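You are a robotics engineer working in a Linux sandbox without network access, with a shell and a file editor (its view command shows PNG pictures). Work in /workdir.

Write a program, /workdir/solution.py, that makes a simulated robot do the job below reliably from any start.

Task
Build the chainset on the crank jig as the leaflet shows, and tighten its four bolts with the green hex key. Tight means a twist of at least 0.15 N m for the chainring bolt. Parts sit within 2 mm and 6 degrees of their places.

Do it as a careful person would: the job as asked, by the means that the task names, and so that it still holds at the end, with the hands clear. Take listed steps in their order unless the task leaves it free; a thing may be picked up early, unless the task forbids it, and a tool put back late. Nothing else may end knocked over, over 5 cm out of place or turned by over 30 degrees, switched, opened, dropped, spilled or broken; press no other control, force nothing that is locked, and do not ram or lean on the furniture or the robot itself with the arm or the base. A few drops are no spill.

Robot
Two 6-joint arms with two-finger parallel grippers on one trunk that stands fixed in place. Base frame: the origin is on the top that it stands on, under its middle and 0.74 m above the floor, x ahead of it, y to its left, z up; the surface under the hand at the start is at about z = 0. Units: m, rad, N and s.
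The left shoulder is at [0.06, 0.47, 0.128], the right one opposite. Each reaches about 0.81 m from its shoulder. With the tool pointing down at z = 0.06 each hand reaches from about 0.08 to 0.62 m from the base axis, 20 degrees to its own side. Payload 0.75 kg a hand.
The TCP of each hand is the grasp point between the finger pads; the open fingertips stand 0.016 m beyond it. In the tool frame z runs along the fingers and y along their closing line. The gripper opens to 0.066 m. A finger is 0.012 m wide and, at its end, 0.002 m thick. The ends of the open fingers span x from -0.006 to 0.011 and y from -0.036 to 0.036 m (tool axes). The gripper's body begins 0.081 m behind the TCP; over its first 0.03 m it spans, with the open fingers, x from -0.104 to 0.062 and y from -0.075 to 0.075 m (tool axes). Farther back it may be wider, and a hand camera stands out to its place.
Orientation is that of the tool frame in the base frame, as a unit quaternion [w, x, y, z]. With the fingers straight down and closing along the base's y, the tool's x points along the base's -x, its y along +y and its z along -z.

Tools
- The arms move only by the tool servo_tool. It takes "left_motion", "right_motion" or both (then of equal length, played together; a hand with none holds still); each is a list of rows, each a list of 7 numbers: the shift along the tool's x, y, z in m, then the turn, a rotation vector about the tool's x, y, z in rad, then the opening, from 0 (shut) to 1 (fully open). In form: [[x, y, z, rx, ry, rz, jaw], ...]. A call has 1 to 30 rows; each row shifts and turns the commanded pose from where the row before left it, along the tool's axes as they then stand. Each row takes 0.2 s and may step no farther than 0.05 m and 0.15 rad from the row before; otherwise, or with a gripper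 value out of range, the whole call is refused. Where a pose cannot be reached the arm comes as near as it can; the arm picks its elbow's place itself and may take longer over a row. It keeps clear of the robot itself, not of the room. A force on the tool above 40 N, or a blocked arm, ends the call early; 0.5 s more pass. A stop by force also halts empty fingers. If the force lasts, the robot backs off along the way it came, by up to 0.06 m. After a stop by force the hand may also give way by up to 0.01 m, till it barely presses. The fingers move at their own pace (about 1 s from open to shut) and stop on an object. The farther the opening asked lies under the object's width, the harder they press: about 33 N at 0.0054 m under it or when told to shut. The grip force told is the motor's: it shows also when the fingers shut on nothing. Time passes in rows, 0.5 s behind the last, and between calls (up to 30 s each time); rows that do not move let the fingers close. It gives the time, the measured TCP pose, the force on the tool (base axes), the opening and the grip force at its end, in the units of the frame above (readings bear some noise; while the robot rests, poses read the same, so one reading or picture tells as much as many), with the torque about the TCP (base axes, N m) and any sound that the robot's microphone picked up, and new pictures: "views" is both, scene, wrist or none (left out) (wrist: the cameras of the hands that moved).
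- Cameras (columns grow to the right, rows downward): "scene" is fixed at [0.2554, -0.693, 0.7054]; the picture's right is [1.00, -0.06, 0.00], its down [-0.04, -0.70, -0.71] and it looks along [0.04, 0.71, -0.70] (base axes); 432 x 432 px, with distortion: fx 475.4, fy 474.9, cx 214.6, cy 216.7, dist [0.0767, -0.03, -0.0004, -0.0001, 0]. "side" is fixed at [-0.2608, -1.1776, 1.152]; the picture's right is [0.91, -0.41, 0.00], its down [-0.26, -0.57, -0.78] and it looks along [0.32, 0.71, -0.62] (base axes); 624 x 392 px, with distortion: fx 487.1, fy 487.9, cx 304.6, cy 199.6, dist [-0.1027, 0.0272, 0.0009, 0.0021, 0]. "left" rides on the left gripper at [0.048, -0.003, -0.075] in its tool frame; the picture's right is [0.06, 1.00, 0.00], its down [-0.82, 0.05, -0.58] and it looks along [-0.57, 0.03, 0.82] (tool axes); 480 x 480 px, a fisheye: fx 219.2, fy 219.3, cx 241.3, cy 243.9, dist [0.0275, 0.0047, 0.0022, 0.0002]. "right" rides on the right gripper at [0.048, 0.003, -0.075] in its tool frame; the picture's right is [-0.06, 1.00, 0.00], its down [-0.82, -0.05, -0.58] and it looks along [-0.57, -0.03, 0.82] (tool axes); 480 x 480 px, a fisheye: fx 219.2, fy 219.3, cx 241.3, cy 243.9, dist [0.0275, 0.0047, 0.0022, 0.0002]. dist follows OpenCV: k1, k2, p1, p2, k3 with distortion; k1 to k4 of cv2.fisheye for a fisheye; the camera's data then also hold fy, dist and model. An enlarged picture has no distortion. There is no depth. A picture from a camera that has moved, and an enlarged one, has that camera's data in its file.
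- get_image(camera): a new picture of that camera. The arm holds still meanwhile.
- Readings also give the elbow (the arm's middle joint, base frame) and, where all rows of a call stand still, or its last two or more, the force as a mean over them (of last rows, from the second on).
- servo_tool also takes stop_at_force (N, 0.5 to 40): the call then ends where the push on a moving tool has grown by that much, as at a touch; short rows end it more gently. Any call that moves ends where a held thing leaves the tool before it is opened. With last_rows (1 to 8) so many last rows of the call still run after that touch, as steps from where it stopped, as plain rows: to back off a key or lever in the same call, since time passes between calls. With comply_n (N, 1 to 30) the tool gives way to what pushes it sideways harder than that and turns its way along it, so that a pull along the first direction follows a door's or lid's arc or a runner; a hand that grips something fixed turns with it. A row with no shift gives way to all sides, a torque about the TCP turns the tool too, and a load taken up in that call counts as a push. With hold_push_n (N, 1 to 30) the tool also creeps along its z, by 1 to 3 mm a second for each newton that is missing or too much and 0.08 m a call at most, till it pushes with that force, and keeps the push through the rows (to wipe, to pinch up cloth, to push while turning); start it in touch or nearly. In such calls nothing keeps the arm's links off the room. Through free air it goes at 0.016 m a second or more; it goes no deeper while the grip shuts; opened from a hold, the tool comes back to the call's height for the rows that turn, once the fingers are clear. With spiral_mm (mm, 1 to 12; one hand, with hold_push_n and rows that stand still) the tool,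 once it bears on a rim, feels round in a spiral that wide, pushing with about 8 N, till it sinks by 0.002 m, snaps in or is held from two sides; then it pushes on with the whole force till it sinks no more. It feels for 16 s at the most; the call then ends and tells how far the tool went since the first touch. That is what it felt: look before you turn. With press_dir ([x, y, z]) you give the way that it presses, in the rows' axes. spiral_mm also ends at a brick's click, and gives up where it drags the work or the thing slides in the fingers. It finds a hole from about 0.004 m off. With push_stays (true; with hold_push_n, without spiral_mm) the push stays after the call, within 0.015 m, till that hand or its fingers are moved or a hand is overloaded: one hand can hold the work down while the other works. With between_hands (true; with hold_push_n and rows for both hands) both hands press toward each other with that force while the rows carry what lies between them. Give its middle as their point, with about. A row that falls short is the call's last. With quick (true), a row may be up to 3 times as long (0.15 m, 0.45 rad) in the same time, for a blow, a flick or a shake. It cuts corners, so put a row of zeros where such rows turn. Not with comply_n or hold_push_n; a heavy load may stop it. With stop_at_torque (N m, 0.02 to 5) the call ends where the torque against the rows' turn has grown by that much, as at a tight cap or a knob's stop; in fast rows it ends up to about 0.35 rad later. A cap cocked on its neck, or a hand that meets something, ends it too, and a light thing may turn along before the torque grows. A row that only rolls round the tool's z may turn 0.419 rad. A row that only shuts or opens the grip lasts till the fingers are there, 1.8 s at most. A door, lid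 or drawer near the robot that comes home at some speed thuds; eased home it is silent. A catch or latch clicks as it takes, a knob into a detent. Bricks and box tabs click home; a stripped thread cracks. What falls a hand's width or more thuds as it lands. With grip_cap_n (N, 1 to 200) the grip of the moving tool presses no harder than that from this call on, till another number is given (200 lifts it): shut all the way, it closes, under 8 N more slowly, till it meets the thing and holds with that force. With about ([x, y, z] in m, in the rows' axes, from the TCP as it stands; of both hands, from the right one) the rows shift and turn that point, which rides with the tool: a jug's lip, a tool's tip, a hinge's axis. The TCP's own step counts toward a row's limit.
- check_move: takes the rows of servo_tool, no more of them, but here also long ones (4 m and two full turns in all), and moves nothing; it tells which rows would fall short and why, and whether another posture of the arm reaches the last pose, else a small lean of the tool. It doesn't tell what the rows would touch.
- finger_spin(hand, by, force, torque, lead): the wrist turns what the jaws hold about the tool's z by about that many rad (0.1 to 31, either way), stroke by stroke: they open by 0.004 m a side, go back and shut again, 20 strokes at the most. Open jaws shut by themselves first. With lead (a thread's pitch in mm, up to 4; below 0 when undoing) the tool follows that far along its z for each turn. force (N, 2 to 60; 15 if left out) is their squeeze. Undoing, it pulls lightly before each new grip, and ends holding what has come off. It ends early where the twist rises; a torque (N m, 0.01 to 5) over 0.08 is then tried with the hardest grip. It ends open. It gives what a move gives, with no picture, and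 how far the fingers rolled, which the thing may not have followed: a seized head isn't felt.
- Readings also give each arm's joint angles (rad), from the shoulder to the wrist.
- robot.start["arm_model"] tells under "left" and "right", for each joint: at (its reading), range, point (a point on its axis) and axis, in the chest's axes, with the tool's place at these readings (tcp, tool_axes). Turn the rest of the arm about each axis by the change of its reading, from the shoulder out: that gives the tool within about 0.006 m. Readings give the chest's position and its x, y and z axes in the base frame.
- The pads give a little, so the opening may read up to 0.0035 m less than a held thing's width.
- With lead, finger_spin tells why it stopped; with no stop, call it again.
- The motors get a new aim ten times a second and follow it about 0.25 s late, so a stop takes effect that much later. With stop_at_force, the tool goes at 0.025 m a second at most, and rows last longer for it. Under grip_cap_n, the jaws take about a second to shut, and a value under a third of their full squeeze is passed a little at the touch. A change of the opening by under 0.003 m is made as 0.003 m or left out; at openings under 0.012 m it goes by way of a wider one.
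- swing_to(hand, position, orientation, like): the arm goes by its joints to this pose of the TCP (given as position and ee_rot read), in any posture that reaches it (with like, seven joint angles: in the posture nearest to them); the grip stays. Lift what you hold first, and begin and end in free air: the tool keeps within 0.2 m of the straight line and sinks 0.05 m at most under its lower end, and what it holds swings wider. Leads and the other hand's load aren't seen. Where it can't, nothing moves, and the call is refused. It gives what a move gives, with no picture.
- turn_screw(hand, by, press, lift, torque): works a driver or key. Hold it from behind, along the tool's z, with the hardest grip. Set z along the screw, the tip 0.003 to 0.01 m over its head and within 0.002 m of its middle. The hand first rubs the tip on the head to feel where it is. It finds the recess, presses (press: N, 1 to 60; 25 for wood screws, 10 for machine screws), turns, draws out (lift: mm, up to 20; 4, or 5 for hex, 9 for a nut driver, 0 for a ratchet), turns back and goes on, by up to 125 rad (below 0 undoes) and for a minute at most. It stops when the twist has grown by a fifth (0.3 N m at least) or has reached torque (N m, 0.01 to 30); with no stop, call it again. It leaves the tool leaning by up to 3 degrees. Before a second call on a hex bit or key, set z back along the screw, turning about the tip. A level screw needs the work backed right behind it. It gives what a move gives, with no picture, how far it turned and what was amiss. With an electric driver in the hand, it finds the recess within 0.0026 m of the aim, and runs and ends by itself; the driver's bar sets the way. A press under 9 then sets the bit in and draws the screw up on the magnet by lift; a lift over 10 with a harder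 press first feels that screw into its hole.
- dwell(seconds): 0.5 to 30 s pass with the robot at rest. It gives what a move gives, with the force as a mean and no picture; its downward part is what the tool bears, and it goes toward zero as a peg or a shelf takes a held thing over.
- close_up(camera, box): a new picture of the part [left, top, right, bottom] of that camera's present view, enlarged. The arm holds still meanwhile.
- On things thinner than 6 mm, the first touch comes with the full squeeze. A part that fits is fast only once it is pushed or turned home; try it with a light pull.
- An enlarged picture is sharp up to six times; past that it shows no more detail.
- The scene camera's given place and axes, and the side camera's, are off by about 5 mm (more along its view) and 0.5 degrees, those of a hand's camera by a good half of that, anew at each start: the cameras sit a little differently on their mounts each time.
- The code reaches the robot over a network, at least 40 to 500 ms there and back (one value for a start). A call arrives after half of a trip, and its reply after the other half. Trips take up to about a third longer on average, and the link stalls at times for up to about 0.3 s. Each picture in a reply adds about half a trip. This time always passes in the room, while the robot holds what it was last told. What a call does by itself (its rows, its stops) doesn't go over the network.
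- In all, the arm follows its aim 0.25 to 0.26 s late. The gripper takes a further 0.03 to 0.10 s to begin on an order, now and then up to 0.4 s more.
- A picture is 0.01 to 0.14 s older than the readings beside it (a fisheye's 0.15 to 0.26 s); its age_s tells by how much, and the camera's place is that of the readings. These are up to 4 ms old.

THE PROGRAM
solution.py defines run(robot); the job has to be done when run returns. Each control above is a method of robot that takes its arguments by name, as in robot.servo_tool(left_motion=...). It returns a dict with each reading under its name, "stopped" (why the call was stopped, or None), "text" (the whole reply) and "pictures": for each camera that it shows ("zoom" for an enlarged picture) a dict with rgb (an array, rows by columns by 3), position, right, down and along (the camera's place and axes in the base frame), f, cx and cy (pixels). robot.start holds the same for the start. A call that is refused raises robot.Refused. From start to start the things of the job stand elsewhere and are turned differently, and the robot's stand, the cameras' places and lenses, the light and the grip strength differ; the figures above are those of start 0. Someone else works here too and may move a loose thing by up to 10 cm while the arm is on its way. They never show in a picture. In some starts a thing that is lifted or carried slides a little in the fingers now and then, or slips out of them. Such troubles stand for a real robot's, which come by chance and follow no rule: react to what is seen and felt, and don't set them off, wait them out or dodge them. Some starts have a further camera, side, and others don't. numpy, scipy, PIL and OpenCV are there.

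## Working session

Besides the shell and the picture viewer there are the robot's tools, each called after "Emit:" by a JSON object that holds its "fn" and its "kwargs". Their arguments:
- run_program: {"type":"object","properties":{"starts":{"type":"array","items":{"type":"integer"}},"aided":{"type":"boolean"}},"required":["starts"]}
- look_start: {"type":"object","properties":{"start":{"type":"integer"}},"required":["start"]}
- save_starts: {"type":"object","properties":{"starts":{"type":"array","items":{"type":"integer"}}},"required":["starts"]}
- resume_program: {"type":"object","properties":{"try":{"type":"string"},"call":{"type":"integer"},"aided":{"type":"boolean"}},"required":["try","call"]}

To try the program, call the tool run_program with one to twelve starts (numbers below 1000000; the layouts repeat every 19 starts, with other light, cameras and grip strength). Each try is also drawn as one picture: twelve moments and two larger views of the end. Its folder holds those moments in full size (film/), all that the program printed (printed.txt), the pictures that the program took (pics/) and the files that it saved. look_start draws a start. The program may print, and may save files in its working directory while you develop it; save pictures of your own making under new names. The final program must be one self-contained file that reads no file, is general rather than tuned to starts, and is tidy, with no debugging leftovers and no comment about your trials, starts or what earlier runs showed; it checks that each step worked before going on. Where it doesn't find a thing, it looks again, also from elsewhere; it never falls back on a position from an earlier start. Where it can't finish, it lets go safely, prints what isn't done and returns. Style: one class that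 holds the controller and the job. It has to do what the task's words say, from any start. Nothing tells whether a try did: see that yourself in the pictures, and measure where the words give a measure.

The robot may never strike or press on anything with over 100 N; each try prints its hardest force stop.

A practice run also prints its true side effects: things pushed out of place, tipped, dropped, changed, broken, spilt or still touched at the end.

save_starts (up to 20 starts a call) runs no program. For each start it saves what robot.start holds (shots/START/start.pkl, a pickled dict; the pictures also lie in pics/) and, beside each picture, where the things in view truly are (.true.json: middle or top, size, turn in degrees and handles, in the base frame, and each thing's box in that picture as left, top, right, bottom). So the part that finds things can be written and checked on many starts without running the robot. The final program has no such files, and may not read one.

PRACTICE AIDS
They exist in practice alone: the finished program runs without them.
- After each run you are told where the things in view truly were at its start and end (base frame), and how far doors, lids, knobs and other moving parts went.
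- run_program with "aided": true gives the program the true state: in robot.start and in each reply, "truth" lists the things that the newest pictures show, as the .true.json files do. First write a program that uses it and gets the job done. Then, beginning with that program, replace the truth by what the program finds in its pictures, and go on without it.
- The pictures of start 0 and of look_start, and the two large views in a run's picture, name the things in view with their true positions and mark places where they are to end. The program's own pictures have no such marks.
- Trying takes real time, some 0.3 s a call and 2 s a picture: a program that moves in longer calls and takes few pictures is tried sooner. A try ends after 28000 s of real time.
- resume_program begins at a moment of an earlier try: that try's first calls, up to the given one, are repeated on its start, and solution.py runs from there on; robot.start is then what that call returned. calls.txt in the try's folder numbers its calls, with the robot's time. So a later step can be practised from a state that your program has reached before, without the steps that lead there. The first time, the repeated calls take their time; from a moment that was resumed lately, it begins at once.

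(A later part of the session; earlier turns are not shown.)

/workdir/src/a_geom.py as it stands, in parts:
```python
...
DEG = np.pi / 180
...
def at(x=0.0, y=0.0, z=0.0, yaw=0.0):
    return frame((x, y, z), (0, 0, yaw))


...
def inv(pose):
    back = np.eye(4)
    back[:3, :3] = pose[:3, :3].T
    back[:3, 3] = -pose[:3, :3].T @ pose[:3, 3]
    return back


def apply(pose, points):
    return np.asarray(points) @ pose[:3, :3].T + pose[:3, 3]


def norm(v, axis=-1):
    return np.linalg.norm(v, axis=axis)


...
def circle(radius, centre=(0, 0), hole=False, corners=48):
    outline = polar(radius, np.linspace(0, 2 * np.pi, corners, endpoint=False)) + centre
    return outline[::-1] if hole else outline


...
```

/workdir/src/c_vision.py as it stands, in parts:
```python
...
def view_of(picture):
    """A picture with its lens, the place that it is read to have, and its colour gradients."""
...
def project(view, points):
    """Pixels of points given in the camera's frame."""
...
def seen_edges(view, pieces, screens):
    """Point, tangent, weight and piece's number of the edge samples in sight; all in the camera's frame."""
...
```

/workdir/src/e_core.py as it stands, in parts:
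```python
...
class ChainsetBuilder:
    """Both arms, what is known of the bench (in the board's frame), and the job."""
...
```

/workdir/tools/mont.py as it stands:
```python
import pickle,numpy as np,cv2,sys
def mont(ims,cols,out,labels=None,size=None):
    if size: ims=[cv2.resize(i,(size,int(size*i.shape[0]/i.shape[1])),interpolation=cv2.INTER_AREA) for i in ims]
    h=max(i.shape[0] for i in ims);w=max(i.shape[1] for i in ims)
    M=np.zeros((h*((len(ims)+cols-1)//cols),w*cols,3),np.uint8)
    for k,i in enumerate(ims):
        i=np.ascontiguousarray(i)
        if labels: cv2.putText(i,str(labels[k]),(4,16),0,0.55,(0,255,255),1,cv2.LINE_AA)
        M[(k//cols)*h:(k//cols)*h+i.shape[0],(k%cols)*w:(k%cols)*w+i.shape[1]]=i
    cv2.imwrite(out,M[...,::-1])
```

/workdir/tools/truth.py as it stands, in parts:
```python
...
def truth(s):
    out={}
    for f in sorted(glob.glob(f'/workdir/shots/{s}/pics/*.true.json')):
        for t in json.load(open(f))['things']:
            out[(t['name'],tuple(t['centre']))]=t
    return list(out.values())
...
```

```bash
cd /workdir && cat src/h_handle.py src/i_job.py exp.py tools/log.py tools/exp_stack.py
```

```text
    # ------------------------------------------------------------ taking and placing

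    def strain(self, arm, tool, rise):
        """A cost for how hard a pose, and one above it, is to reach."""
        ease = min(self.ease(arm, tool), self.ease(arm, at(z=rise) @ tool) + 0.05)
        return np.inf if ease < 0.07 else 6 * max(0, 0.4 - ease) + 0.05 * abs(self.joints_for(arm, tool)[5])

    def plan(self, name, seats, sides=('left', 'right'), leans=None):
        """The best arm, pinch and seat for taking a part from where it lies to one of the seats, or None."""
        kind, pose, ground = kind_of(name), self.places[name], self.ground([name])
        picks = []
        for (tool, width, cost), gap in itertools.product(pinches(kind, pose, leans or LEANS[kind]), (5, 2.5)):
            cost += (5 - gap) / 4 + crowding(ground, tool, finger_points(width + 2 * gap))
            picks += [Record(cost=cost + self.strain(self.arms[side], tool, 30), arm=self.arms[side], name=name,
                             grip=inv(tool) @ pose, width=width, gap=gap) for side in sides if cost < np.inf]
        best, least = None, np.inf
        for pick in sorted(picks, key=lambda p: p.cost)[:400]:
            if pick.cost >= least:
                break
            fingers = finger_points(pick.width + 4)
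            for seat, extra in seats:
                tool = seat @ inv(pick.grip)
                cost = pick.cost + extra + self.strain(pick.arm, tool, 25)
                if cost < least:
                    squeeze, drop = min((crowding(ground, at(z=drop) @ tool, fingers) + 0.1 * drop, drop) for drop in DROPS[kind])
                    if cost + squeeze < least:
                        best, least = Record(**vars(pick), seat=seat, drop=drop), cost + squeeze
        return best

    def outline(self, name, pose):
        return apply(pose, SHAPES[kind_of(name)].samples[::5, :3])

    def check_place(self, arm, name, spread):
        """Looks at a part where it should lie, and notes where it does; false if it is not there."""
        view = self.photo(arm, self.outline(name, self.places[name]), 28)
        self.take_bearings(arm, view, [name])
        pose, score = self.measure(arm, view, name, self.places[name], spread)
        if score > SURE:
            self.places[name] = pose
        return score > SURE

    def take(self, plan):
        """Pinches and lifts a part as planned."""
        arm, name = plan.arm, plan.name
        expected = self.places[name]
        self.park(self.other(arm))
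        arm.jaw = max(plan.width + 2 * plan.gap, 30)
        self.travel(arm, at(z=40) @ expected @ inv(plan.grip))
        for above, spread in ((40, (3, 3, 0.5, 0.01, 0.01, 0.06)), (16, (0.7, 0.7, 0.3, 0.01, 0.01, 0.02))):
            if not self.check_place(arm, name, spread):
                raise LookupError(f'the {name} is no longer where it was')
            arm.jaw = plan.width + 2 * plan.gap
            goal = self.places[name] @ inv(plan.grip)
            self.slide(arm, at(z=16 if above > 16 else 9) @ goal)
        pad = (TIP_MIDDLE, 0, TIP_Z)
        self.settle(arm, goal, pad, (0.9, 3, 0.03, 0.03), above=9, tries=4)
        self.sink(arm, goal)
        self.set_jaw(arm, 0)
        if not plan.width - 5 < arm.opening < plan.width + 2:
            raise LookupError(f'the fingers missed the {name}')
        arm.held, arm.grip = name, inv(self.tool(arm)) @ self.places.pop(name)
        self.slide(arm, at(z=25) @ self.tool(arm), 6)

    def sink(self, arm, goal, within=0.8, tries=3):
        """Lowers the tool to a goal's height by the shoulder alone; gives how far it stays above."""
        for _ in range(tries):
            short = (self.tool(arm) - goal)[2, 3]
            if abs(short) > within:
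                rate = (self.tool(arm, arm.joints + 1e-3 * SHOULDER_ONLY) - self.tool(arm))[2, 3] / 1e-3
                count = int(abs(short) / 3) + 2
                self.steer(arm, [arm.joints - SHOULDER_ONLY * short / rate * (k + 1) / count for k in range(count)], free=False)
        return (self.tool(arm) - goal)[2, 3]

    def check_load(self, arm, around):
        """Looks at the held part and the place below it."""
        load = self.outline(arm.held, self.tool(arm) @ arm.grip)
        view = self.photo(arm, np.vstack([load, around]), 14)
        if not self.measure_grip(arm, view):
            raise LookupError(f'the {arm.held} has left the fingers')
        self.take_bearings(arm, view)

    def fit_on(self, plan, entry):
        """Threads the held part on to what it sits on, which stands out by `entry`, and lets it go there."""
        arm, name, seat = plan.arm, plan.name, plan.seat
        kind = kind_of(name)
        mouth = at(z=entry) @ seat
        self.travel(arm, at(z=14) @ mouth @ inv(arm.grip))
        for _ in range(6):
            self.check_load(arm, self.outline(name, mouth))
            self.slide(arm, at(z=4) @ mouth @ inv(arm.grip), 5)
            self.check_load(arm, self.outline(name, mouth))
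            goal = mouth @ inv(arm.grip)
            self.settle(arm, goal, apply(arm.grip, AIMED[kind]), LIMITS[kind], above=3.5)
            short = self.sink(arm, at(z=-5) @ goal, 1.5, 2)
            self.check_load(arm, self.outline(name, mouth))
            say('  sunk', short, six_of(inv(mouth) @ self.tool(arm) @ arm.grip) * np.repeat([1, 1 / DEG], 3))
            if apply(inv(mouth) @ self.tool(arm) @ arm.grip, BORES[kind])[:, 2].max() < -min(1.5, entry / 2):
                break
            self.slide(arm, at(z=8) @ goal, 5)
        else:
            raise RuntimeError(f'the {name} would not go on')
        self.slide(arm, at(z=plan.drop + 0.5) @ seat @ inv(arm.grip), 3, free=False)
        self.let_go(arm, plan.width + 5)

    def let_go(self, arm, opening):
        self.places[arm.held] = self.tool(arm) @ arm.grip
        arm.held = None
        self.set_jaw(arm, opening)
        self.slide(arm, at(z=22) @ self.tool(arm), 6)

    # ------------------------------------------------------------ the job

    def get_ready(self):
        """Finds the board, and learns how each arm's readings err."""
        fixed = [name for name in ('scene', 'side') if name in self.robot.start['pictures']]
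        self.find_board([self.robot.start['pictures'][name] for name in fixed])
        for arm in self.arms.values():
            self.take_bearings(arm, arm.lens)
        for arm in self.arms.values():
            turn = Rotation.from_matrix(PARKED[arm.side][:3, :3]).as_quat()
            self.note(self.robot.swing_to(hand=arm.side, position=(PARKED[arm.side][:3, 3] / 1000).tolist(),
                                          orientation=np.roll(turn, 1).tolist()))
            arm.command = PARKED[arm.side]
        for side, spots in (('right', ((250, -60), (120, 0), (200, 40))), ('left', ((-200, 0), (-60, 40), (-60, -70)))):
            arm = self.arms[side]
            self.park(self.other(arm))
            arm.jaw, studied = 40, 0
            for spot, roll, lean in zip(spots, (-1.4, 0, 1.4), (0.1, 0.4, 0.2)):
                outward = np.r_[spot, 0] - self.foot(arm)[:3, 3]
                poses = [hand_pose(np.r_[spot, 0] - back * unit(outward * (1, 1, 0)) + 150 * EZ,
                                   np.arctan2(outward[1], outward[0]) + roll, lean) for back in (0, 40, -40, 80, 120, 160, 200)]
                self.travel(arm, max(poses, key=lambda pose: min(self.ease(arm, pose), 0.1)))
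                self.take_bearings(arm, self.photo(arm, self.camera(arm)[:3, 3] * (1, 1, 0), 150))
                studied += studied < 2 and self.study_fingers(arm)

    def seats(self, name, post=None):
        """The poses, alike by the part's symmetry, in which it belongs, each with a cost."""
        kind = kind_of(name)
        if kind == 'crank':
            return [(JIG_HUB, 0)]
        hub = self.places['crank'] @ at(z=STACK[kind])
        if post is None:
            return [(hub @ at(yaw=k * np.pi / 2), 0.3 * bool(k)) for k in range(4)]
        return [(hub @ at(*POSTS[post], 0, yaw * DEG), 0) for yaw in range(0, 360, 10)]

def in_sight(c,arm,view,points):
    cam=c.camera(arm); seen=apply(inv(cam),points)
    shown=in_picture(view,seen)&(points[...,2]<90)&(points[...,1]<LEAFLET_FOOT)
    shown[shown]=~hidden_by(c.screens(arm)+shifted(c.bench(),inv(cam)),seen[shown],1.5)
    return seen,shown
def surface(heights,xs,ys):
    flat=np.dstack(np.meshgrid(xs,ys)); return np.dstack([flat,height_at(heights,flat)])
def body(robot):
    c=ChainsetBuilder(robot); c.tb=true_bolts(robot); say(c.tb)
    c.get_ready()
    heights=c.ground()[0]; cells=surface(heights,np.arange(-450,520,8),np.arange(-330,170,8))
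    unseen=np.exp(-.5*norm((cells[...,:2]-(150,-70))/(330,230))**2)*(cells[...,2]<20)
    for k in range(7):
        row,col=np.unravel_index(cv2.GaussianBlur(unseen,(0,0),9,borderType=cv2.BORDER_CONSTANT).argmax(),unseen.shape); spot=cells[row,col]
        arm=min(c.arms.values(),key=lambda a:norm(c.foot(a)[:2,3]-spot[:2])); arm.jaw=66
        c.hover(arm,spot,280,(0,1,-1)[k%3]); c.what=('wide',spot); v=c.photo(arm,spot,220); c.take_bearings(arm,v)
        unseen*=np.where(in_sight(c,arm,v,cells)[1],.05,1-.5*(norm(cells-spot)<90))
        ticks=np.arange(-260,260,1.5); grid=surface(heights,spot[0]+ticks,spot[1]+ticks); seen,shown=in_sight(c,arm,v,grid)
        cam=c.camera(arm)[:3,3]; out=[]
        vis=in_sight(c,arm,v,c.tb)[1]
        for sc,r,cc in specks(v,seen,grid[...,2],shown)[:4]:
            p=grid[r,cc]; p=p+(cam-p)*6.5/(cam-p)[2]; d=norm(c.tb-p).min(); out.append('%.2f%s'%(sc,'*%d'%norm(c.tb-p).argmin() if d<13 else ''))
            c.what=('zoom',p); c.photo(arm,p,22)
        say('VIEW',arm.side,spot,cam,'vis',np.flatnonzero(vis),out,'unseen',unseen.sum())
# ---- development logging (not part of the final program)
import pickle, time, traceback, sys
np.set_printoptions(precision=2, suppress=True, linewidth=200)
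LOG = []
CALLS = [0]
LINES = []
OWNER = []
def state_of(c, skip):
    state = {k: v for k, v in vars(c).items() if k not in skip}; keep = [(a.lens.rgb, a.lens.slopes) for a in c.arms.values()]
    for a in c.arms.values(): a.lens.rgb = a.lens.slopes = None
    out = pickle.dumps((CALLS[0], state))
    for a, k in zip(c.arms.values(), keep): a.lens.rgb, a.lens.slopes = k
    return out
_note = ChainsetBuilder.note
def note(self, r): OWNER[:] = [self]; return _note(self, r)
ChainsetBuilder.note = note
def say(*a):
    LINES.append(f'[{CALLS[0]}] ' + ' '.join(('%.2f' % x if isinstance(x, float) else str(x)) for x in a))
def callers(n=4):
    f = sys._getframe(2); out = []
    while f and len(out) < n:
        if f.f_code.co_name not in ('<listcomp>', '<genexpr>', 'call', 'wrapped'): out.append(f.f_code.co_name)
        f = f.f_back
    return '<'.join(out)
class Spy:
    def __init__(s, robot): s.robot = robot; s.start = robot.start; s.Refused = robot.Refused; s.last = robot.start
    def __getattr__(s, name):
        def call(**kw):
            r = getattr(s.robot, name)(**kw); CALLS[0] += 1
            e = dict(kind=name, n=CALLS[0], by=callers(6), kw={k: v for k, v in kw.items() if 'motion' not in k}, r={k: v for k, v in r.items() if k != 'pictures'})
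            for k, p in (r.get('pictures') or {}).items():
                if OWNER: e['state'] = state_of(OWNER[0], ('robot', 'sightings'))
                p['n'] = CALLS[0]
                e['pic'] = {**p, 'rgb': cv2.imencode('.jpg', np.asarray(p['rgb'])[..., ::-1], [1, 96, cv2.IMWRITE_JPEG_SAMPLING_FACTOR, cv2.IMWRITE_JPEG_SAMPLING_FACTOR_444])[1]}
            if 'left_position' in r: s.last = r
            if r.get('stopped'): say('HALT', name, r['stopped'], e['by'])
            LOG.append(e); return r
        return call
_view_of, _match = view_of, match
def view_of(p):
    v = _view_of(p); v.n = p.get('n', 0); return v
def match(view, pieces, screens, pivot, prior, *a, **k):
    m = _match(view, pieces, screens, pivot, prior, *a, **k)
    slim = lambda ps: [(p.name, p.pose, getattr(p.shape, 'opening', None)) for p in ps]
    LOG.append(dict(kind='match', n=view.n, by=callers(), pieces=slim(pieces), screens=slim(screens), pivot=pivot, prior=prior, m=vars(m)))
    say('  match', view.n, callers(2), pieces[0].name if len(pieces) == 1 else len(pieces), 'score', float(m.score), 'n', m.count, 'strain', float(m.strain), m.step * np.repeat([1, 1 / DEG], 3))
    return m
def traced(name, before=None):
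    f = getattr(ChainsetBuilder, name)
    def wrapped(self, *a, **k):
        n0 = CALLS[0]; out = f(self, *a, **k)
        before(self, out, CALLS[0] - n0, *a, **k); return out
    setattr(ChainsetBuilder, name, wrapped)
D6 = np.repeat([1, 1 / DEG], 3)
traced('settle', lambda s, out, n, arm, goal, point, *a, **k: say('  settle', arm.side, out, n, apply(s.tool(arm), point) - apply(goal, point)))
traced('sink', lambda s, out, n, arm, goal, *a, **k: say('  sink', arm.side, n, (s.tool(arm) - goal)[:3, 3]))
traced('set_jaw', lambda s, out, n, arm, o: say('  jaw', arm.side, o, '->', arm.opening, 'F', s.robot.last[arm.side + '_grip_force']))
traced('plan', lambda s, p, n, name, *a, **k: say('PLAN', name, p and (p.arm.side, 'cost %.2f' % p.cost, 'w', p.width, 'gap', p.gap, 'drop', p.drop, 'lean %.0f' % (np.arcsin((s.places[name] @ inv(p.grip))[2, 0]) / DEG), 'origin', p.grip[:3, 3], 'seat yaw %.0f' % (yaw_of(p.seat) / DEG))))
_steer = ChainsetBuilder.steer
def steer(self, arm, path, rest=1, free=True, **k):
    q0, d0 = arm.joints, arm.droop
    _steer(self, arm, path, rest, free, **k)
    LOG.append(dict(kind='steer', side=arm.side, by=callers(1), q0=q0, goal=path[-1], q=arm.joints, aim=backward(arm.side, arm.command), droop=d0, free=free, held=arm.held, len=len(path)))
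ChainsetBuilder.steer = steer
def checkpoint(c, tag):
    open(f'ck_{tag}.pkl', 'wb').write(state_of(c, ('robot',))); say('CHECKPOINT', tag, CALLS[0], 'clock', c.robot.last['clock'])
def restore(robot, pattern):
    import glob
    off = lambda state: max(np.abs(a.joints - read_joints(robot.start, h)).max() for h, a in state['arms'].items())
    f, (n, state) = min([(f, pickle.load(open(f, 'rb'))) for f in glob.glob(pattern)], key=lambda t: off(t[1][1]))
    c = ChainsetBuilder.__new__(ChainsetBuilder); vars(c).update(state); c.robot = robot; CALLS[0] = n; say('RESTORED', f, 1e3 * off(state))
    c.note(robot.start); return c
def dump():
    pickle.dump(LOG, open('log.pkl', 'wb')); open('trace.txt', 'w').write('\n'.join(LINES) + '\n')
def true_bolts(robot):
    sys.path.insert(0, '/workdir/tools'); from truth import truth
    s = min(range(19), key=lambda s: norm(np.array(pickle.load(open(f'/workdir/shots/{s}/start.pkl', 'rb'))['left_position']) - robot.start['left_position']))
    T = truth(s); b = [t for t in T if t['name'] == 'chainset board'][0]; B = inv(at(b['centre'][0] * 1e3, b['centre'][1] * 1e3, 0, b['yaw'] * DEG))
    return np.array([apply(B, np.array(t['centre']) * 1e3) for t in T if 'bolt' in t['name']])
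def run(robot):
    t0 = time.time()
    try: body(Spy(robot))
    except Exception: traceback.print_exc(limit=-3)
    dump(); print('real %.0f' % (time.time() - t0))
def body(robot):
    c=ChainsetBuilder(robot); c.tb=true_bolts(robot); say(c.tb)
    c.get_ready()
    for name,post in (('crank',None),('guard',None),('big',None),('spacer0',1),('spacer1',2),('spacer2',0),('spacer3',3),('small',None)):
        c.play(c.arms['left'],[],1); checkpoint(c,name)
        p=c.plan(name,c.seats(name,post)); c.take(p)
        c.fit_on(p,13 if name=='crank' else POST_TOP-STACK[kind_of(name)])
        c.places[name]=p.seat; p.arm.jaw=50; c.play(p.arm,[],3)
        ok=c.check_place(p.arm,name,(.7,.7,2,.02,.02,.01)); say('PLACED',name,ok,six_of(inv(p.seat)@c.places[name])*D6)
        c.places[name]=p.seat
    for k,b in enumerate(c.tb):
        arm=c.arms['right' if b[0]>-20 else 'left']; arm.jaw=66
        c.hover(arm,b,250); c.take_bearings(arm,c.photo(arm,b,170)); v=c.photo(arm,b,20)
        c.places[f'bolt{k}'],sc=max([c.measure(arm,v,f'bolt{k}',at(b[0],b[1],12*(b[2]>12),y*DEG)@LYING,(2,2,.3,.03,.03,.15)) for y in range(0,360,30)],key=lambda t:t[1]); say('BOLT',k,sc)
    c.play(c.arms['left'],[],1); checkpoint(c,'bolts')
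```

```bash
cd /workdir && cat tools/exp_key.py tools/exp_screw.py tools/dev.py tools/sim.py tools/ov.py tools/truth.py; ls runs; ls runs/021*; ls shots | head -30
```

```text
TOP_GRIPS=[at(z=KEY_LENGTH-3,yaw=y)@frame(turn=EX*np.pi) for y in (np.pi/2,-np.pi/2)]
def meeting(c,right_grip,left_grips):
    L,R=c.arms['left'],c.arms['right']; opts=[]
    for x,y,yaw,g in itertools.product(range(-200,101,30),(-20,20,60),range(0,360,15),left_grips):
        pose=at(x,y,100,yaw*DEG); l,r=pose@inv(g),pose@inv(right_grip)
        if r[0,2]<-.5 and l[:3,0]@r[:3,2]<0:
            opts.append((c.strain(L,l,45)+c.strain(R,r,0)+c.strain(R,r@at(z=-70),0)+r[0,2],pose,g))
    return min(opts,key=lambda o:o[0])
def body(robot):
    global SURE
    c=restore(robot,'/workdir/runs/014_*/ck_spun.pkl'); SURE=0.2
    L,R=c.arms['left'],c.arms['right']
    c.park(L)
    p=c.plan('key',[(KEY_STAND,0)],('right',)); R.jaw=40
    c.travel(R,KEY_STAND@inv(p.grip)@at(z=-45))
    for back,spread in ((20,(.5,.5,.3,.01,.01,.15)),(0,(.5,.5,.3,.01,.01,.03))):
        c.check_place(R,'key',spread); goal=c.places['key']@inv(p.grip); R.jaw=32
        c.slide(R,goal@at(z=-back))
    c.settle(R,goal,(TIP_MIDDLE,0,TIP_Z),(1,1,.02,.03),tries=4)
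    c.check_place(R,'key',spread)
    c.set_jaw(R,0); R.held,R.grip='key',inv(c.tool(R))@c.places.pop('key')
    c.slide(R,at(z=50)@c.tool(R),5)
    c.check_load(R,KEY_STAND[:3,3]+35*EZ); say('GRIP',six_of(inv(p.grip)@R.grip)*D6)
    c.play(R,[],1); c.keyplan=p; checkpoint(c,'keyup')
    cost,pose,g=meeting(c,R.grip,TOP_GRIPS); say('MEET',cost,six_of(pose)*D6)
    c.travel(R,pose@inv(R.grip)); L.jaw=34
    c.check_load(R,pose[:3,3]); say('GRIP',six_of(inv(p.grip)@R.grip)*D6)
    goal=c.tool(R)@R.grip@inv(g)
    c.travel(L,at(-80,0,45)@goal); c.slide(L,at(z=35)@goal,15)
    for up in (24,0,None):
        key=c.tool(R)@R.grip if up==24 else key
        v=c.photo(L,apply(key,[(0,35,95),(0,-35,95)]),25); c.take_bearings(L,v)
        key,s=c.measure(L,v,'key',key,(2,2,2,.02,.02,.03)); goal=key@inv(g)
        say('KEY',six_of(inv(c.tool(R)@R.grip)@key)*D6,'tool',six_of(inv(goal)@c.tool(L))*D6)
        if up is not None: c.slide(L,at(z=up)@goal,6); c.settle(L,at(z=up)@goal,(0,0,5),(.8,1.5,.015,.03),tries=3)
    c.play(R,[],1); checkpoint(c,'meet')
    c.set_jaw(L,0); L.held,L.grip='key',inv(c.tool(L))@key; R.held=None
    c.set_jaw(R,34); c.slide(R,c.tool(R)@at(z=-60),8)
    v=c.photo(L,apply(key,[(0,35,95),(0,-35,95)]),25); c.measure_grip(L,v); c.take_bearings(L,v); say('LGRIP',six_of(inv(g)@L.grip)*D6)
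    v=c.photo(R,c.outline('key',c.tool(L)@L.grip),25); c.take_bearings(R,v)
    key,s=c.measure(R,v,'key',c.tool(L)@L.grip,(2,2,2,.02,.02,.03)); say('LGRIP by R',six_of(inv(g)@inv(c.tool(L))@key)*D6)
    c.play(R,[],1); checkpoint(c,'passed')
def extra(r): return [l for l in r['text'].split('\n') if not l.startswith(('left_','right_','chest'))], r['stopped']
def body(robot):
    global SURE
    c=restore(robot,'/workdir/runs/016_*/ck_screw.pkl'); SURE=0.2
    L,R=c.arms['left'],c.arms['right']
    head=apply(c.places['bolt3'],(0,0,18)); head[2]=80.2
    out=head-c.foot(L)[:3,3]
    def aim(up,roll):
        t=hand_pose((0,0,0),np.arctan2(out[1],out[0])-roll); t[:3,3]=head+up*EZ-(t@L.grip)[:3,3]; return t
    def bear(): c.take_bearings(L,c.photo(L,head,60))
    def ray():
        v=c.photo(R,[head,(c.tool(L)@L.grip)[:3,3]+10*EZ],25); c.take_bearings(R,v,['bolt3'])
        k,s=c.measure(R,v,'key',c.tool(L)@L.grip,(1,1,1,.02,.02,.01))
        o,p=apply(inv(c.tool(L)),[c.camera(R)[:3,3],k[:3,3]]); return p,unit(p-o)
    rays=[]
    for roll in (1.2,0,-1.2,-2.4):
        c.slide(L,aim(40,roll),25); bear(); rays.append(ray())
    P=[np.eye(3)-np.outer(d,d) for p,d in rays]; tip=np.linalg.solve(sum(P),sum(M@p for M,(p,d) in zip(P,rays)))
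    say('TIP',tip,'was',L.grip[:3,3],[M@(p-tip) for M,(p,d) in zip(P,rays)])
    top=apply(L.grip,(0,0,95)); L.grip=frame(tip,np.cross(L.grip[:3,2],unit(top-tip)))@frame(-L.grip[:3,3])@L.grip
    def look(tag,both=False):
        bear(); key=c.tool(L)@L.grip; more=''
        if both: p,d=ray(); more=(np.eye(3)-np.outer(d,d))@(p-L.grip[:3,3])
        say(tag,key[:3,3]-head,'axis',key[:2,2]/DEG,'roll',L.joints[5],robot.last['left_contact_force'],robot.last['left_moment'],more); return key[:3,3]-head
    def roll(by,pace):
        q=backward('left',L.command); n=int(abs(by)/pace)+1; c.play(L,[q+np.eye(6)[5]*by*(k+1)/n for k in range(n)])
    for k in range(5):
        c.slide(L,aim(4,-2.4),6); look('OVER'); c.settle(L,aim(0,-2.4),L.grip[:3,3],(.5,1.5,.025,.1),above=3,tries=6); look('SET',True)
        if k==0: c.play(L,[],1); checkpoint(c,'over')
        c.sink(L,aim(-4,-2.4),.5,1); look('SUNK')
        for by in (.6,.6,-.6):
            roll(by,.08); e=look('ROLL')
            if e[2]<-2: break
        look('END',True)
        if e[2]<-2: break
        c.sink(L,aim(5,-2.4),.5,1)
    else: return
    c.sink(L,aim(-9,-2.4),.5,1); look('DEEP',True); c.play(L,[],1); checkpoint(c,'in')
    for k in range(14):
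        roll(.03,.011); m=robot.last['left_moment']; say('TURN',L.joints[5],backward('left',L.command)[5]-L.joints[5],m,L.opening,extra(robot.last)[0][1:])
        if abs(m[2])>.6: break
    look('TIGHT',True)
import sys,pickle,time,os
sys.path.insert(0,'/workdir/tools')
from mont import mont
for f in ('a_geom','b_parts','c_vision','d_arm'):
    if os.path.exists(f'/workdir/src/{f}.py'): exec(compile(open(f'/workdir/src/{f}.py').read(),f,'exec'))
np.set_printoptions(precision=2,suppress=True,linewidth=200)
def overlay(view,pieces,screens=[],scale=2,color=(0,255,0),im=None):
    s=seen_edges(view,pieces,screens)
    if im is None: im=cv2.resize(view.rgb,None,fx=scale,fy=scale,interpolation=cv2.INTER_CUBIC)
    for u in (project(view,s[:,:3])+.5)*scale-.5: cv2.circle(im,tuple(np.rint(u*16).astype(int)),int(10*scale//2+4),color,-1,cv2.LINE_AA,4)
    return im
def read_pose(r,h):
    e=r[h+'_ee_rot']; T=np.eye(4); T[:3,:3]=Rotation.from_quat([*e[1:],e[0]]).as_matrix(); T[:3,3]=np.array(r[h+'_position'])*1000; return T
def read_joints(r,h):
    q=np.delete(r[h+'_joint angles'],2)*MIRROR[h]; T=read_pose(r,h); F=forward(h,q); J=jacobian(h,q)
    e=np.r_[T[:3,3]-F[:3,3],Rotation.from_matrix(T[:3,:3]@F[:3,:3].T).as_rotvec()]
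    w=np.r_[[1/.1]*3,[1/.001]*3]
    return q+np.linalg.lstsq(np.vstack([J*w[:,None],np.eye(6)/.0006]),np.r_[e*w,np.zeros(6)],rcond=None)[0]
def plot(series,size=(480,360),title=''):
    im=np.full((size[1],size[0],3),255,np.uint8); A=np.vstack([np.c_[x,y] for x,y in series]); lo,hi=A.min(0),A.max(0); hi=hi+1e-9
    cols=[(0,0,200),(200,0,0),(0,150,0),(200,120,0),(150,0,150),(0,150,150),(0,0,0)]
    for (x,y),c in zip(series,cols):
        u=(np.c_[x,y]-lo)/(hi-lo)*(np.array(size)-60)+30; u[:,1]=size[1]-u[:,1]; u=u.astype(np.int32)
        cv2.polylines(im,[u],False,c,1,cv2.LINE_AA)
        for p in u: cv2.circle(im,tuple(p),2,c,-1)
    cv2.putText(im,f'{title} x[{lo[0]:.3g},{hi[0]:.3g}] y[{lo[1]:.3g},{hi[1]:.3g}]',(4,16),0,.5,(0,0,0),1,cv2.LINE_AA)
    return im
def grid(im,scale=2,step=40,gain=1):
    im=cv2.resize(np.clip(255*(im/255.)**(1/gain),0,255).astype(np.uint8),None,fx=scale,fy=scale,interpolation=cv2.INTER_CUBIC)
    for x in range(0,im.shape[1]//scale,step):
        for y in range(0,im.shape[0]//scale,step):
            cv2.drawMarker(im,(int((x+.5)*scale),int((y+.5)*scale)),(0,255,0),cv2.MARKER_CROSS,5,1)
        cv2.putText(im,str(x),(x*scale,12),0,.4,(255,0,0),1,cv2.LINE_AA)
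    for y in range(0,im.shape[0]//scale,step): cv2.putText(im,str(y),(0,y*scale+4),0,.4,(255,0,0),1,cv2.LINE_AA)
    return im
def rays(view,px):
    px=np.atleast_2d(np.array(px,float)); f=(px-view.centre)/view.f
    if view.lens=='fisheye':
        b=norm(f); a=b.copy()
        for _ in range(6): a=b/np.polyval([*view.dist[3::-1],1],a**2)
        return np.c_[f/b[:,None]*np.sin(a)[:,None],np.cos(a)]
    return unit(np.c_[f,np.ones(len(f))])
def tri(origins,dirs):
    A=sum(np.eye(3)-np.outer(d,d) for d in dirs); b=sum((np.eye(3)-np.outer(d,d))@o for o,d in zip(origins,dirs)); return np.linalg.solve(A,b)
MOUNT={'left':nudge(np.array([47.8,-2.8,-75.2,-.49,-.4615,1.4595])),'right':nudge(np.array([47.9,3.5,-75.8,-.469,-.4978,1.5745]))}
def scatter(series,size=(420,320),title=''):
    im=np.full((size[1],size[0],3),255,np.uint8); A=np.vstack([np.c_[x,y] for x,y in series]); lo,hi=A.min(0),A.max(0)+1e-9
    cols=[(0,0,200),(200,0,0),(0,150,0),(200,120,0),(150,0,150),(0,150,150),(0,0,0)]
    def P(a):
        u=(a-lo)/(hi-lo)*(np.array(size)-60)+30; u[:,1]=size[1]-u[:,1]; return u.astype(np.int32)
    o=P(np.zeros((1,2)))[0]; cv2.line(im,(0,int(o[1])),(size[0],int(o[1])),(200,200,200)); cv2.line(im,(int(o[0]),0),(int(o[0]),size[1]),(200,200,200))
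    for (x,y),c in zip(series,cols*9):
        for p in P(np.c_[x,y]): cv2.circle(im,tuple(p),2,c,-1)
    cv2.putText(im,f'{title} x[{lo[0]:.3g},{hi[0]:.3g}] y[{lo[1]:.3g},{hi[1]:.3g}]',(4,16),0,.45,(0,0,0),1,cv2.LINE_AA)
    return im
def load(run):
    L=pickle.load(open(f'/workdir/runs/{run}/log.pkl','rb')); return L
def pic_view(l): return view_of({**l['pic'],'rgb':np.ascontiguousarray(cv2.imdecode(l['pic']['rgb'],1)[...,::-1])})
# offline controller for planning checks
import sys,pickle,time,glob
sys.path.insert(0,'/workdir/tools')
from truth import truth
exec(compile(''.join(open(f).read() for f in sorted(glob.glob('/workdir/src/[a-y]_*.py'))),'src','exec'))
np.set_printoptions(precision=2,suppress=True,linewidth=200)
def offline(s):
    c=ChainsetBuilder(Record(start=pickle.load(open(f'/workdir/shots/{s}/start.pkl','rb'))))
    b=[t for t in truth(s) if t['name']=='chainset board'][0]; c.base=inv(at(b['centre'][0]*1e3,b['centre'][1]*1e3,0,b['yaw']*DEG))
    c.tb=np.array([apply(c.base,np.array(t['centre'])*1e3) for t in truth(s) if 'bolt' in t['name']])
    return c
def stacked(c):
    c.places['crank']=JIG_HUB
    for n in RIMS: c.places[n]=JIG_HUB@at(z=STACK[n])
    for k in range(4): c.places[f'spacer{k}']=JIG_HUB@at(*POSTS[k],STACK['spacer'])
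exec(open('/workdir/tools/dev.py').read())
def things(slim,opening=20):
    out=[]
    for n,p,o in slim:
        if n=='hand': out.append(Record(name=n,shape=finger_shade(opening).shape,pose=p))
        elif n=='fingers': out.append(Record(name=n,shape=finger_outline(opening).shape,pose=p))
        else: out.append(piece(n,p))
    return out
def show(L,n,scale=2,raw=False):
    l=[l for l in L if l['kind']=='close_up' and l['n']==n][0]; v=pic_view(l); side=l['kw']['camera']
    op=[x['r'][side+'_opening']*1000 for x in L if 'r' in x and x['n']<=n and side+'_opening' in x['r']][-1]
    im=cv2.resize(v.rgb,None,fx=scale,fy=scale,interpolation=cv2.INTER_CUBIC)
    if not raw:
      for m,c in zip([m for m in L if m['kind']=='match' and m['n']==n],[(0,255,0),(255,255,0),(0,255,255),(255,0,255)]*9):
        im=overlay(v,shifted(things(m['pieces'],op),m['m']['motion']),things(m['screens'],op),scale,c,im)
    cv2.putText(im,str(n),(5,20),0,.7,(255,255,255),2)
    return im
if __name__=='__main__':
    L=load(sys.argv[1]); ns=sys.argv[2:]; sc=2 if len(ns)<=4 else 1
    ims=[show(L,int(n.rstrip('r')),sc,n.endswith('r')) for n in ns]
    c=2 if len(ns)<=4 else 4
    while len(ims)%c: ims.append(np.zeros_like(ims[0]))
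    cv2.imwrite('/workdir/pics/ov.png',np.vstack([np.hstack(ims[i:i+c]) for i in range(0,len(ims),c)])[...,::-1])
import json,glob,numpy as np,pickle
def truth(s):
    out={}
    for f in sorted(glob.glob(f'/workdir/shots/{s}/pics/*.true.json')):
        for t in json.load(open(f))['things']:
            out[(t['name'],tuple(t['centre']))]=t
    return list(out.values())
if __name__=='__main__':
  for s in range(19):
    T=truth(s)
    b=[t for t in T if t['name']=='chainset board'][0]
    a=np.radians(b['yaw']);R=np.array([[np.cos(a),-np.sin(a)],[np.sin(a),np.cos(a)]])
    st=pickle.load(open(f'/workdir/shots/{s}/start.pkl','rb'))
    print('==',s,b['centre'],b['yaw'],b['size'],list(st['pictures']), st['pictures']['scene']['position'], st['chest position'])
    line=''
    for t in sorted(T,key=lambda t:t['name']):
        if t is b: continue
        l=R.T@(np.array(t['centre'][:2])-b['centre'][:2])
        line+=f"{t['name'].replace('chainring ','')[:9]}({l[0]*1000:.0f},{l[1]*1000:.0f},{t['centre'][2]*1000:.0f};{(t['yaw']-b['yaw']+180)%360-180:.0f},{t['tilt']}) "
    print(line)
002_start1
003_start0
004_start0
005_start0
006_start2
006_start3
007_start0
007_start1
007_start10
007_start11
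007_start4
007_start9
008_start0
008_start4
009_start0
009_start1
009_start2
009_start3
010_start0
010_start1
010_start3
010_start5
011_start0
012_start0
013_start0
014_start0
015_start0
016_start0
017_start0
018_start0
019_start0
020_start0
021_start20
021_start21
021_start23
021_start24
021_start26
021_start29
021_start32
021_start35
runs/021_start20:
calls.txt
film
film.png
log.pkl
pics
printed.txt
solution.py
trace.txt

runs/021_start21:
calls.txt
film
film.png
log.pkl
pics
printed.txt
solution.py
trace.txt

runs/021_start23:
calls.txt
film
film.png
log.pkl
pics
printed.txt
solution.py
trace.txt

runs/021_start24:
calls.txt
film
film.png
log.pkl
pics
printed.txt
solution.py
trace.txt

runs/021_start26:
calls.txt
film
film.png
log.pkl
pics
printed.txt
solution.py
trace.txt

runs/021_start29:
calls.txt
film
film.png
log.pkl
pics
printed.txt
solution.py
trace.txt

runs/021_start32:
calls.txt
film
film.png
log.pkl
pics
printed.txt
solution.py
trace.txt

runs/021_start35:
calls.txt
film
film.png
log.pkl
pics
printed.txt
solution.py
trace.txt
0
1
10
11
12
13
14
15
16
17
18
2
3
4
5
6
7
8
9
```

```bash
cd /workdir && cat > tools/rep.py <<'EOF'
# replays controller states stored beside the pictures of a run
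exec(open('/workdir/tools/sim.py').read())
from mont import mont
def load(run): return pickle.load(open(f'/workdir/runs/{run}/log.pkl','rb'))
def pic_view(l): return view_of({**l['pic'],'rgb':np.ascontiguousarray(cv2.imdecode(l['pic']['rgb'],1)[...,::-1])})
def state(l):
    c=ChainsetBuilder.__new__(ChainsetBuilder); vars(c).update(pickle.loads(l['state'])[1]); c.sightings=[]; return c,c.arms[l['kw']['camera']]
def bolts_of(s):
    T=truth(s%19); b=[t for t in T if t['name']=='chainset board'][0]; B=inv(at(b['centre'][0]*1e3,b['centre'][1]*1e3,0,b['yaw']*DEG))
    return [(apply(B,np.array(t['centre'])*1e3),t['yaw']-b['yaw'],t['tilt']) for t in T if 'bolt' in t['name']]
def overlay(view,pieces,screens=[],scale=2,color=(0,255,0),im=None):
    s=seen_edges(view,pieces,screens)
    if im is None: im=cv2.resize(view.rgb,None,fx=scale,fy=scale,interpolation=cv2.INTER_CUBIC)
    for u in (project(view,s[:,:3])+.5)*scale-.5: cv2.circle(im,tuple(np.rint(u*16).astype(int)),int(10*scale//2+4),color,-1,cv2.LINE_AA,4)
    return im
def sheet(ims,c,name='ov'):
    ims=list(ims)
    while len(ims)%c: ims.append(np.zeros_like(ims[0]))
    cv2.imwrite(f'/workdir/pics/{name}.png',np.vstack([np.hstack(ims[i:i+c]) for i in range(0,len(ims),c)])[...,::-1])
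def label(im,t,s=.45):
    im=np.ascontiguousarray(im); cv2.putText(im,t,(3,14),0,s,(0,0,0),3,cv2.LINE_AA); cv2.putText(im,t,(3,14),0,s,(255,255,0),1,cv2.LINE_AA); return im
EOF
cat > tools/t18.py <<'EOF'
exec(open('/workdir/tools/rep.py').read())
pos,neg,wide=[],[],[]
for s in (20,21,23,24,26,29,32,35):
    tb=np.array([b[0] for b in bolts_of(s)])
    for l in load(f'021_start{s}'):
        if 'state' in l:
            c,arm=state(l)
            if not hasattr(c,'what'): continue
            im=cv2.imdecode(l['pic']['rgb'],1)[...,::-1]
            if c.what[0]=='zoom':
                d=norm(tb-c.what[1]).min()
                (pos if d<13 else neg).append(label(cv2.resize(im,(160,160),interpolation=cv2.INTER_AREA),f"{s}:{l['n']} {d:.0f}"))
            else: wide.append(label(cv2.resize(im,(240,240),interpolation=cv2.INTER_AREA),f"{s}:{l['n']}"))
print(len(pos),len(neg),len(wide),im.shape)
sheet(pos,10,'pos'); sheet(neg,12,'neg'); sheet(wide,7,'wide')
EOF
python3 tools/t18.py
```

```text
70 134 51 (480, 480, 3)
```

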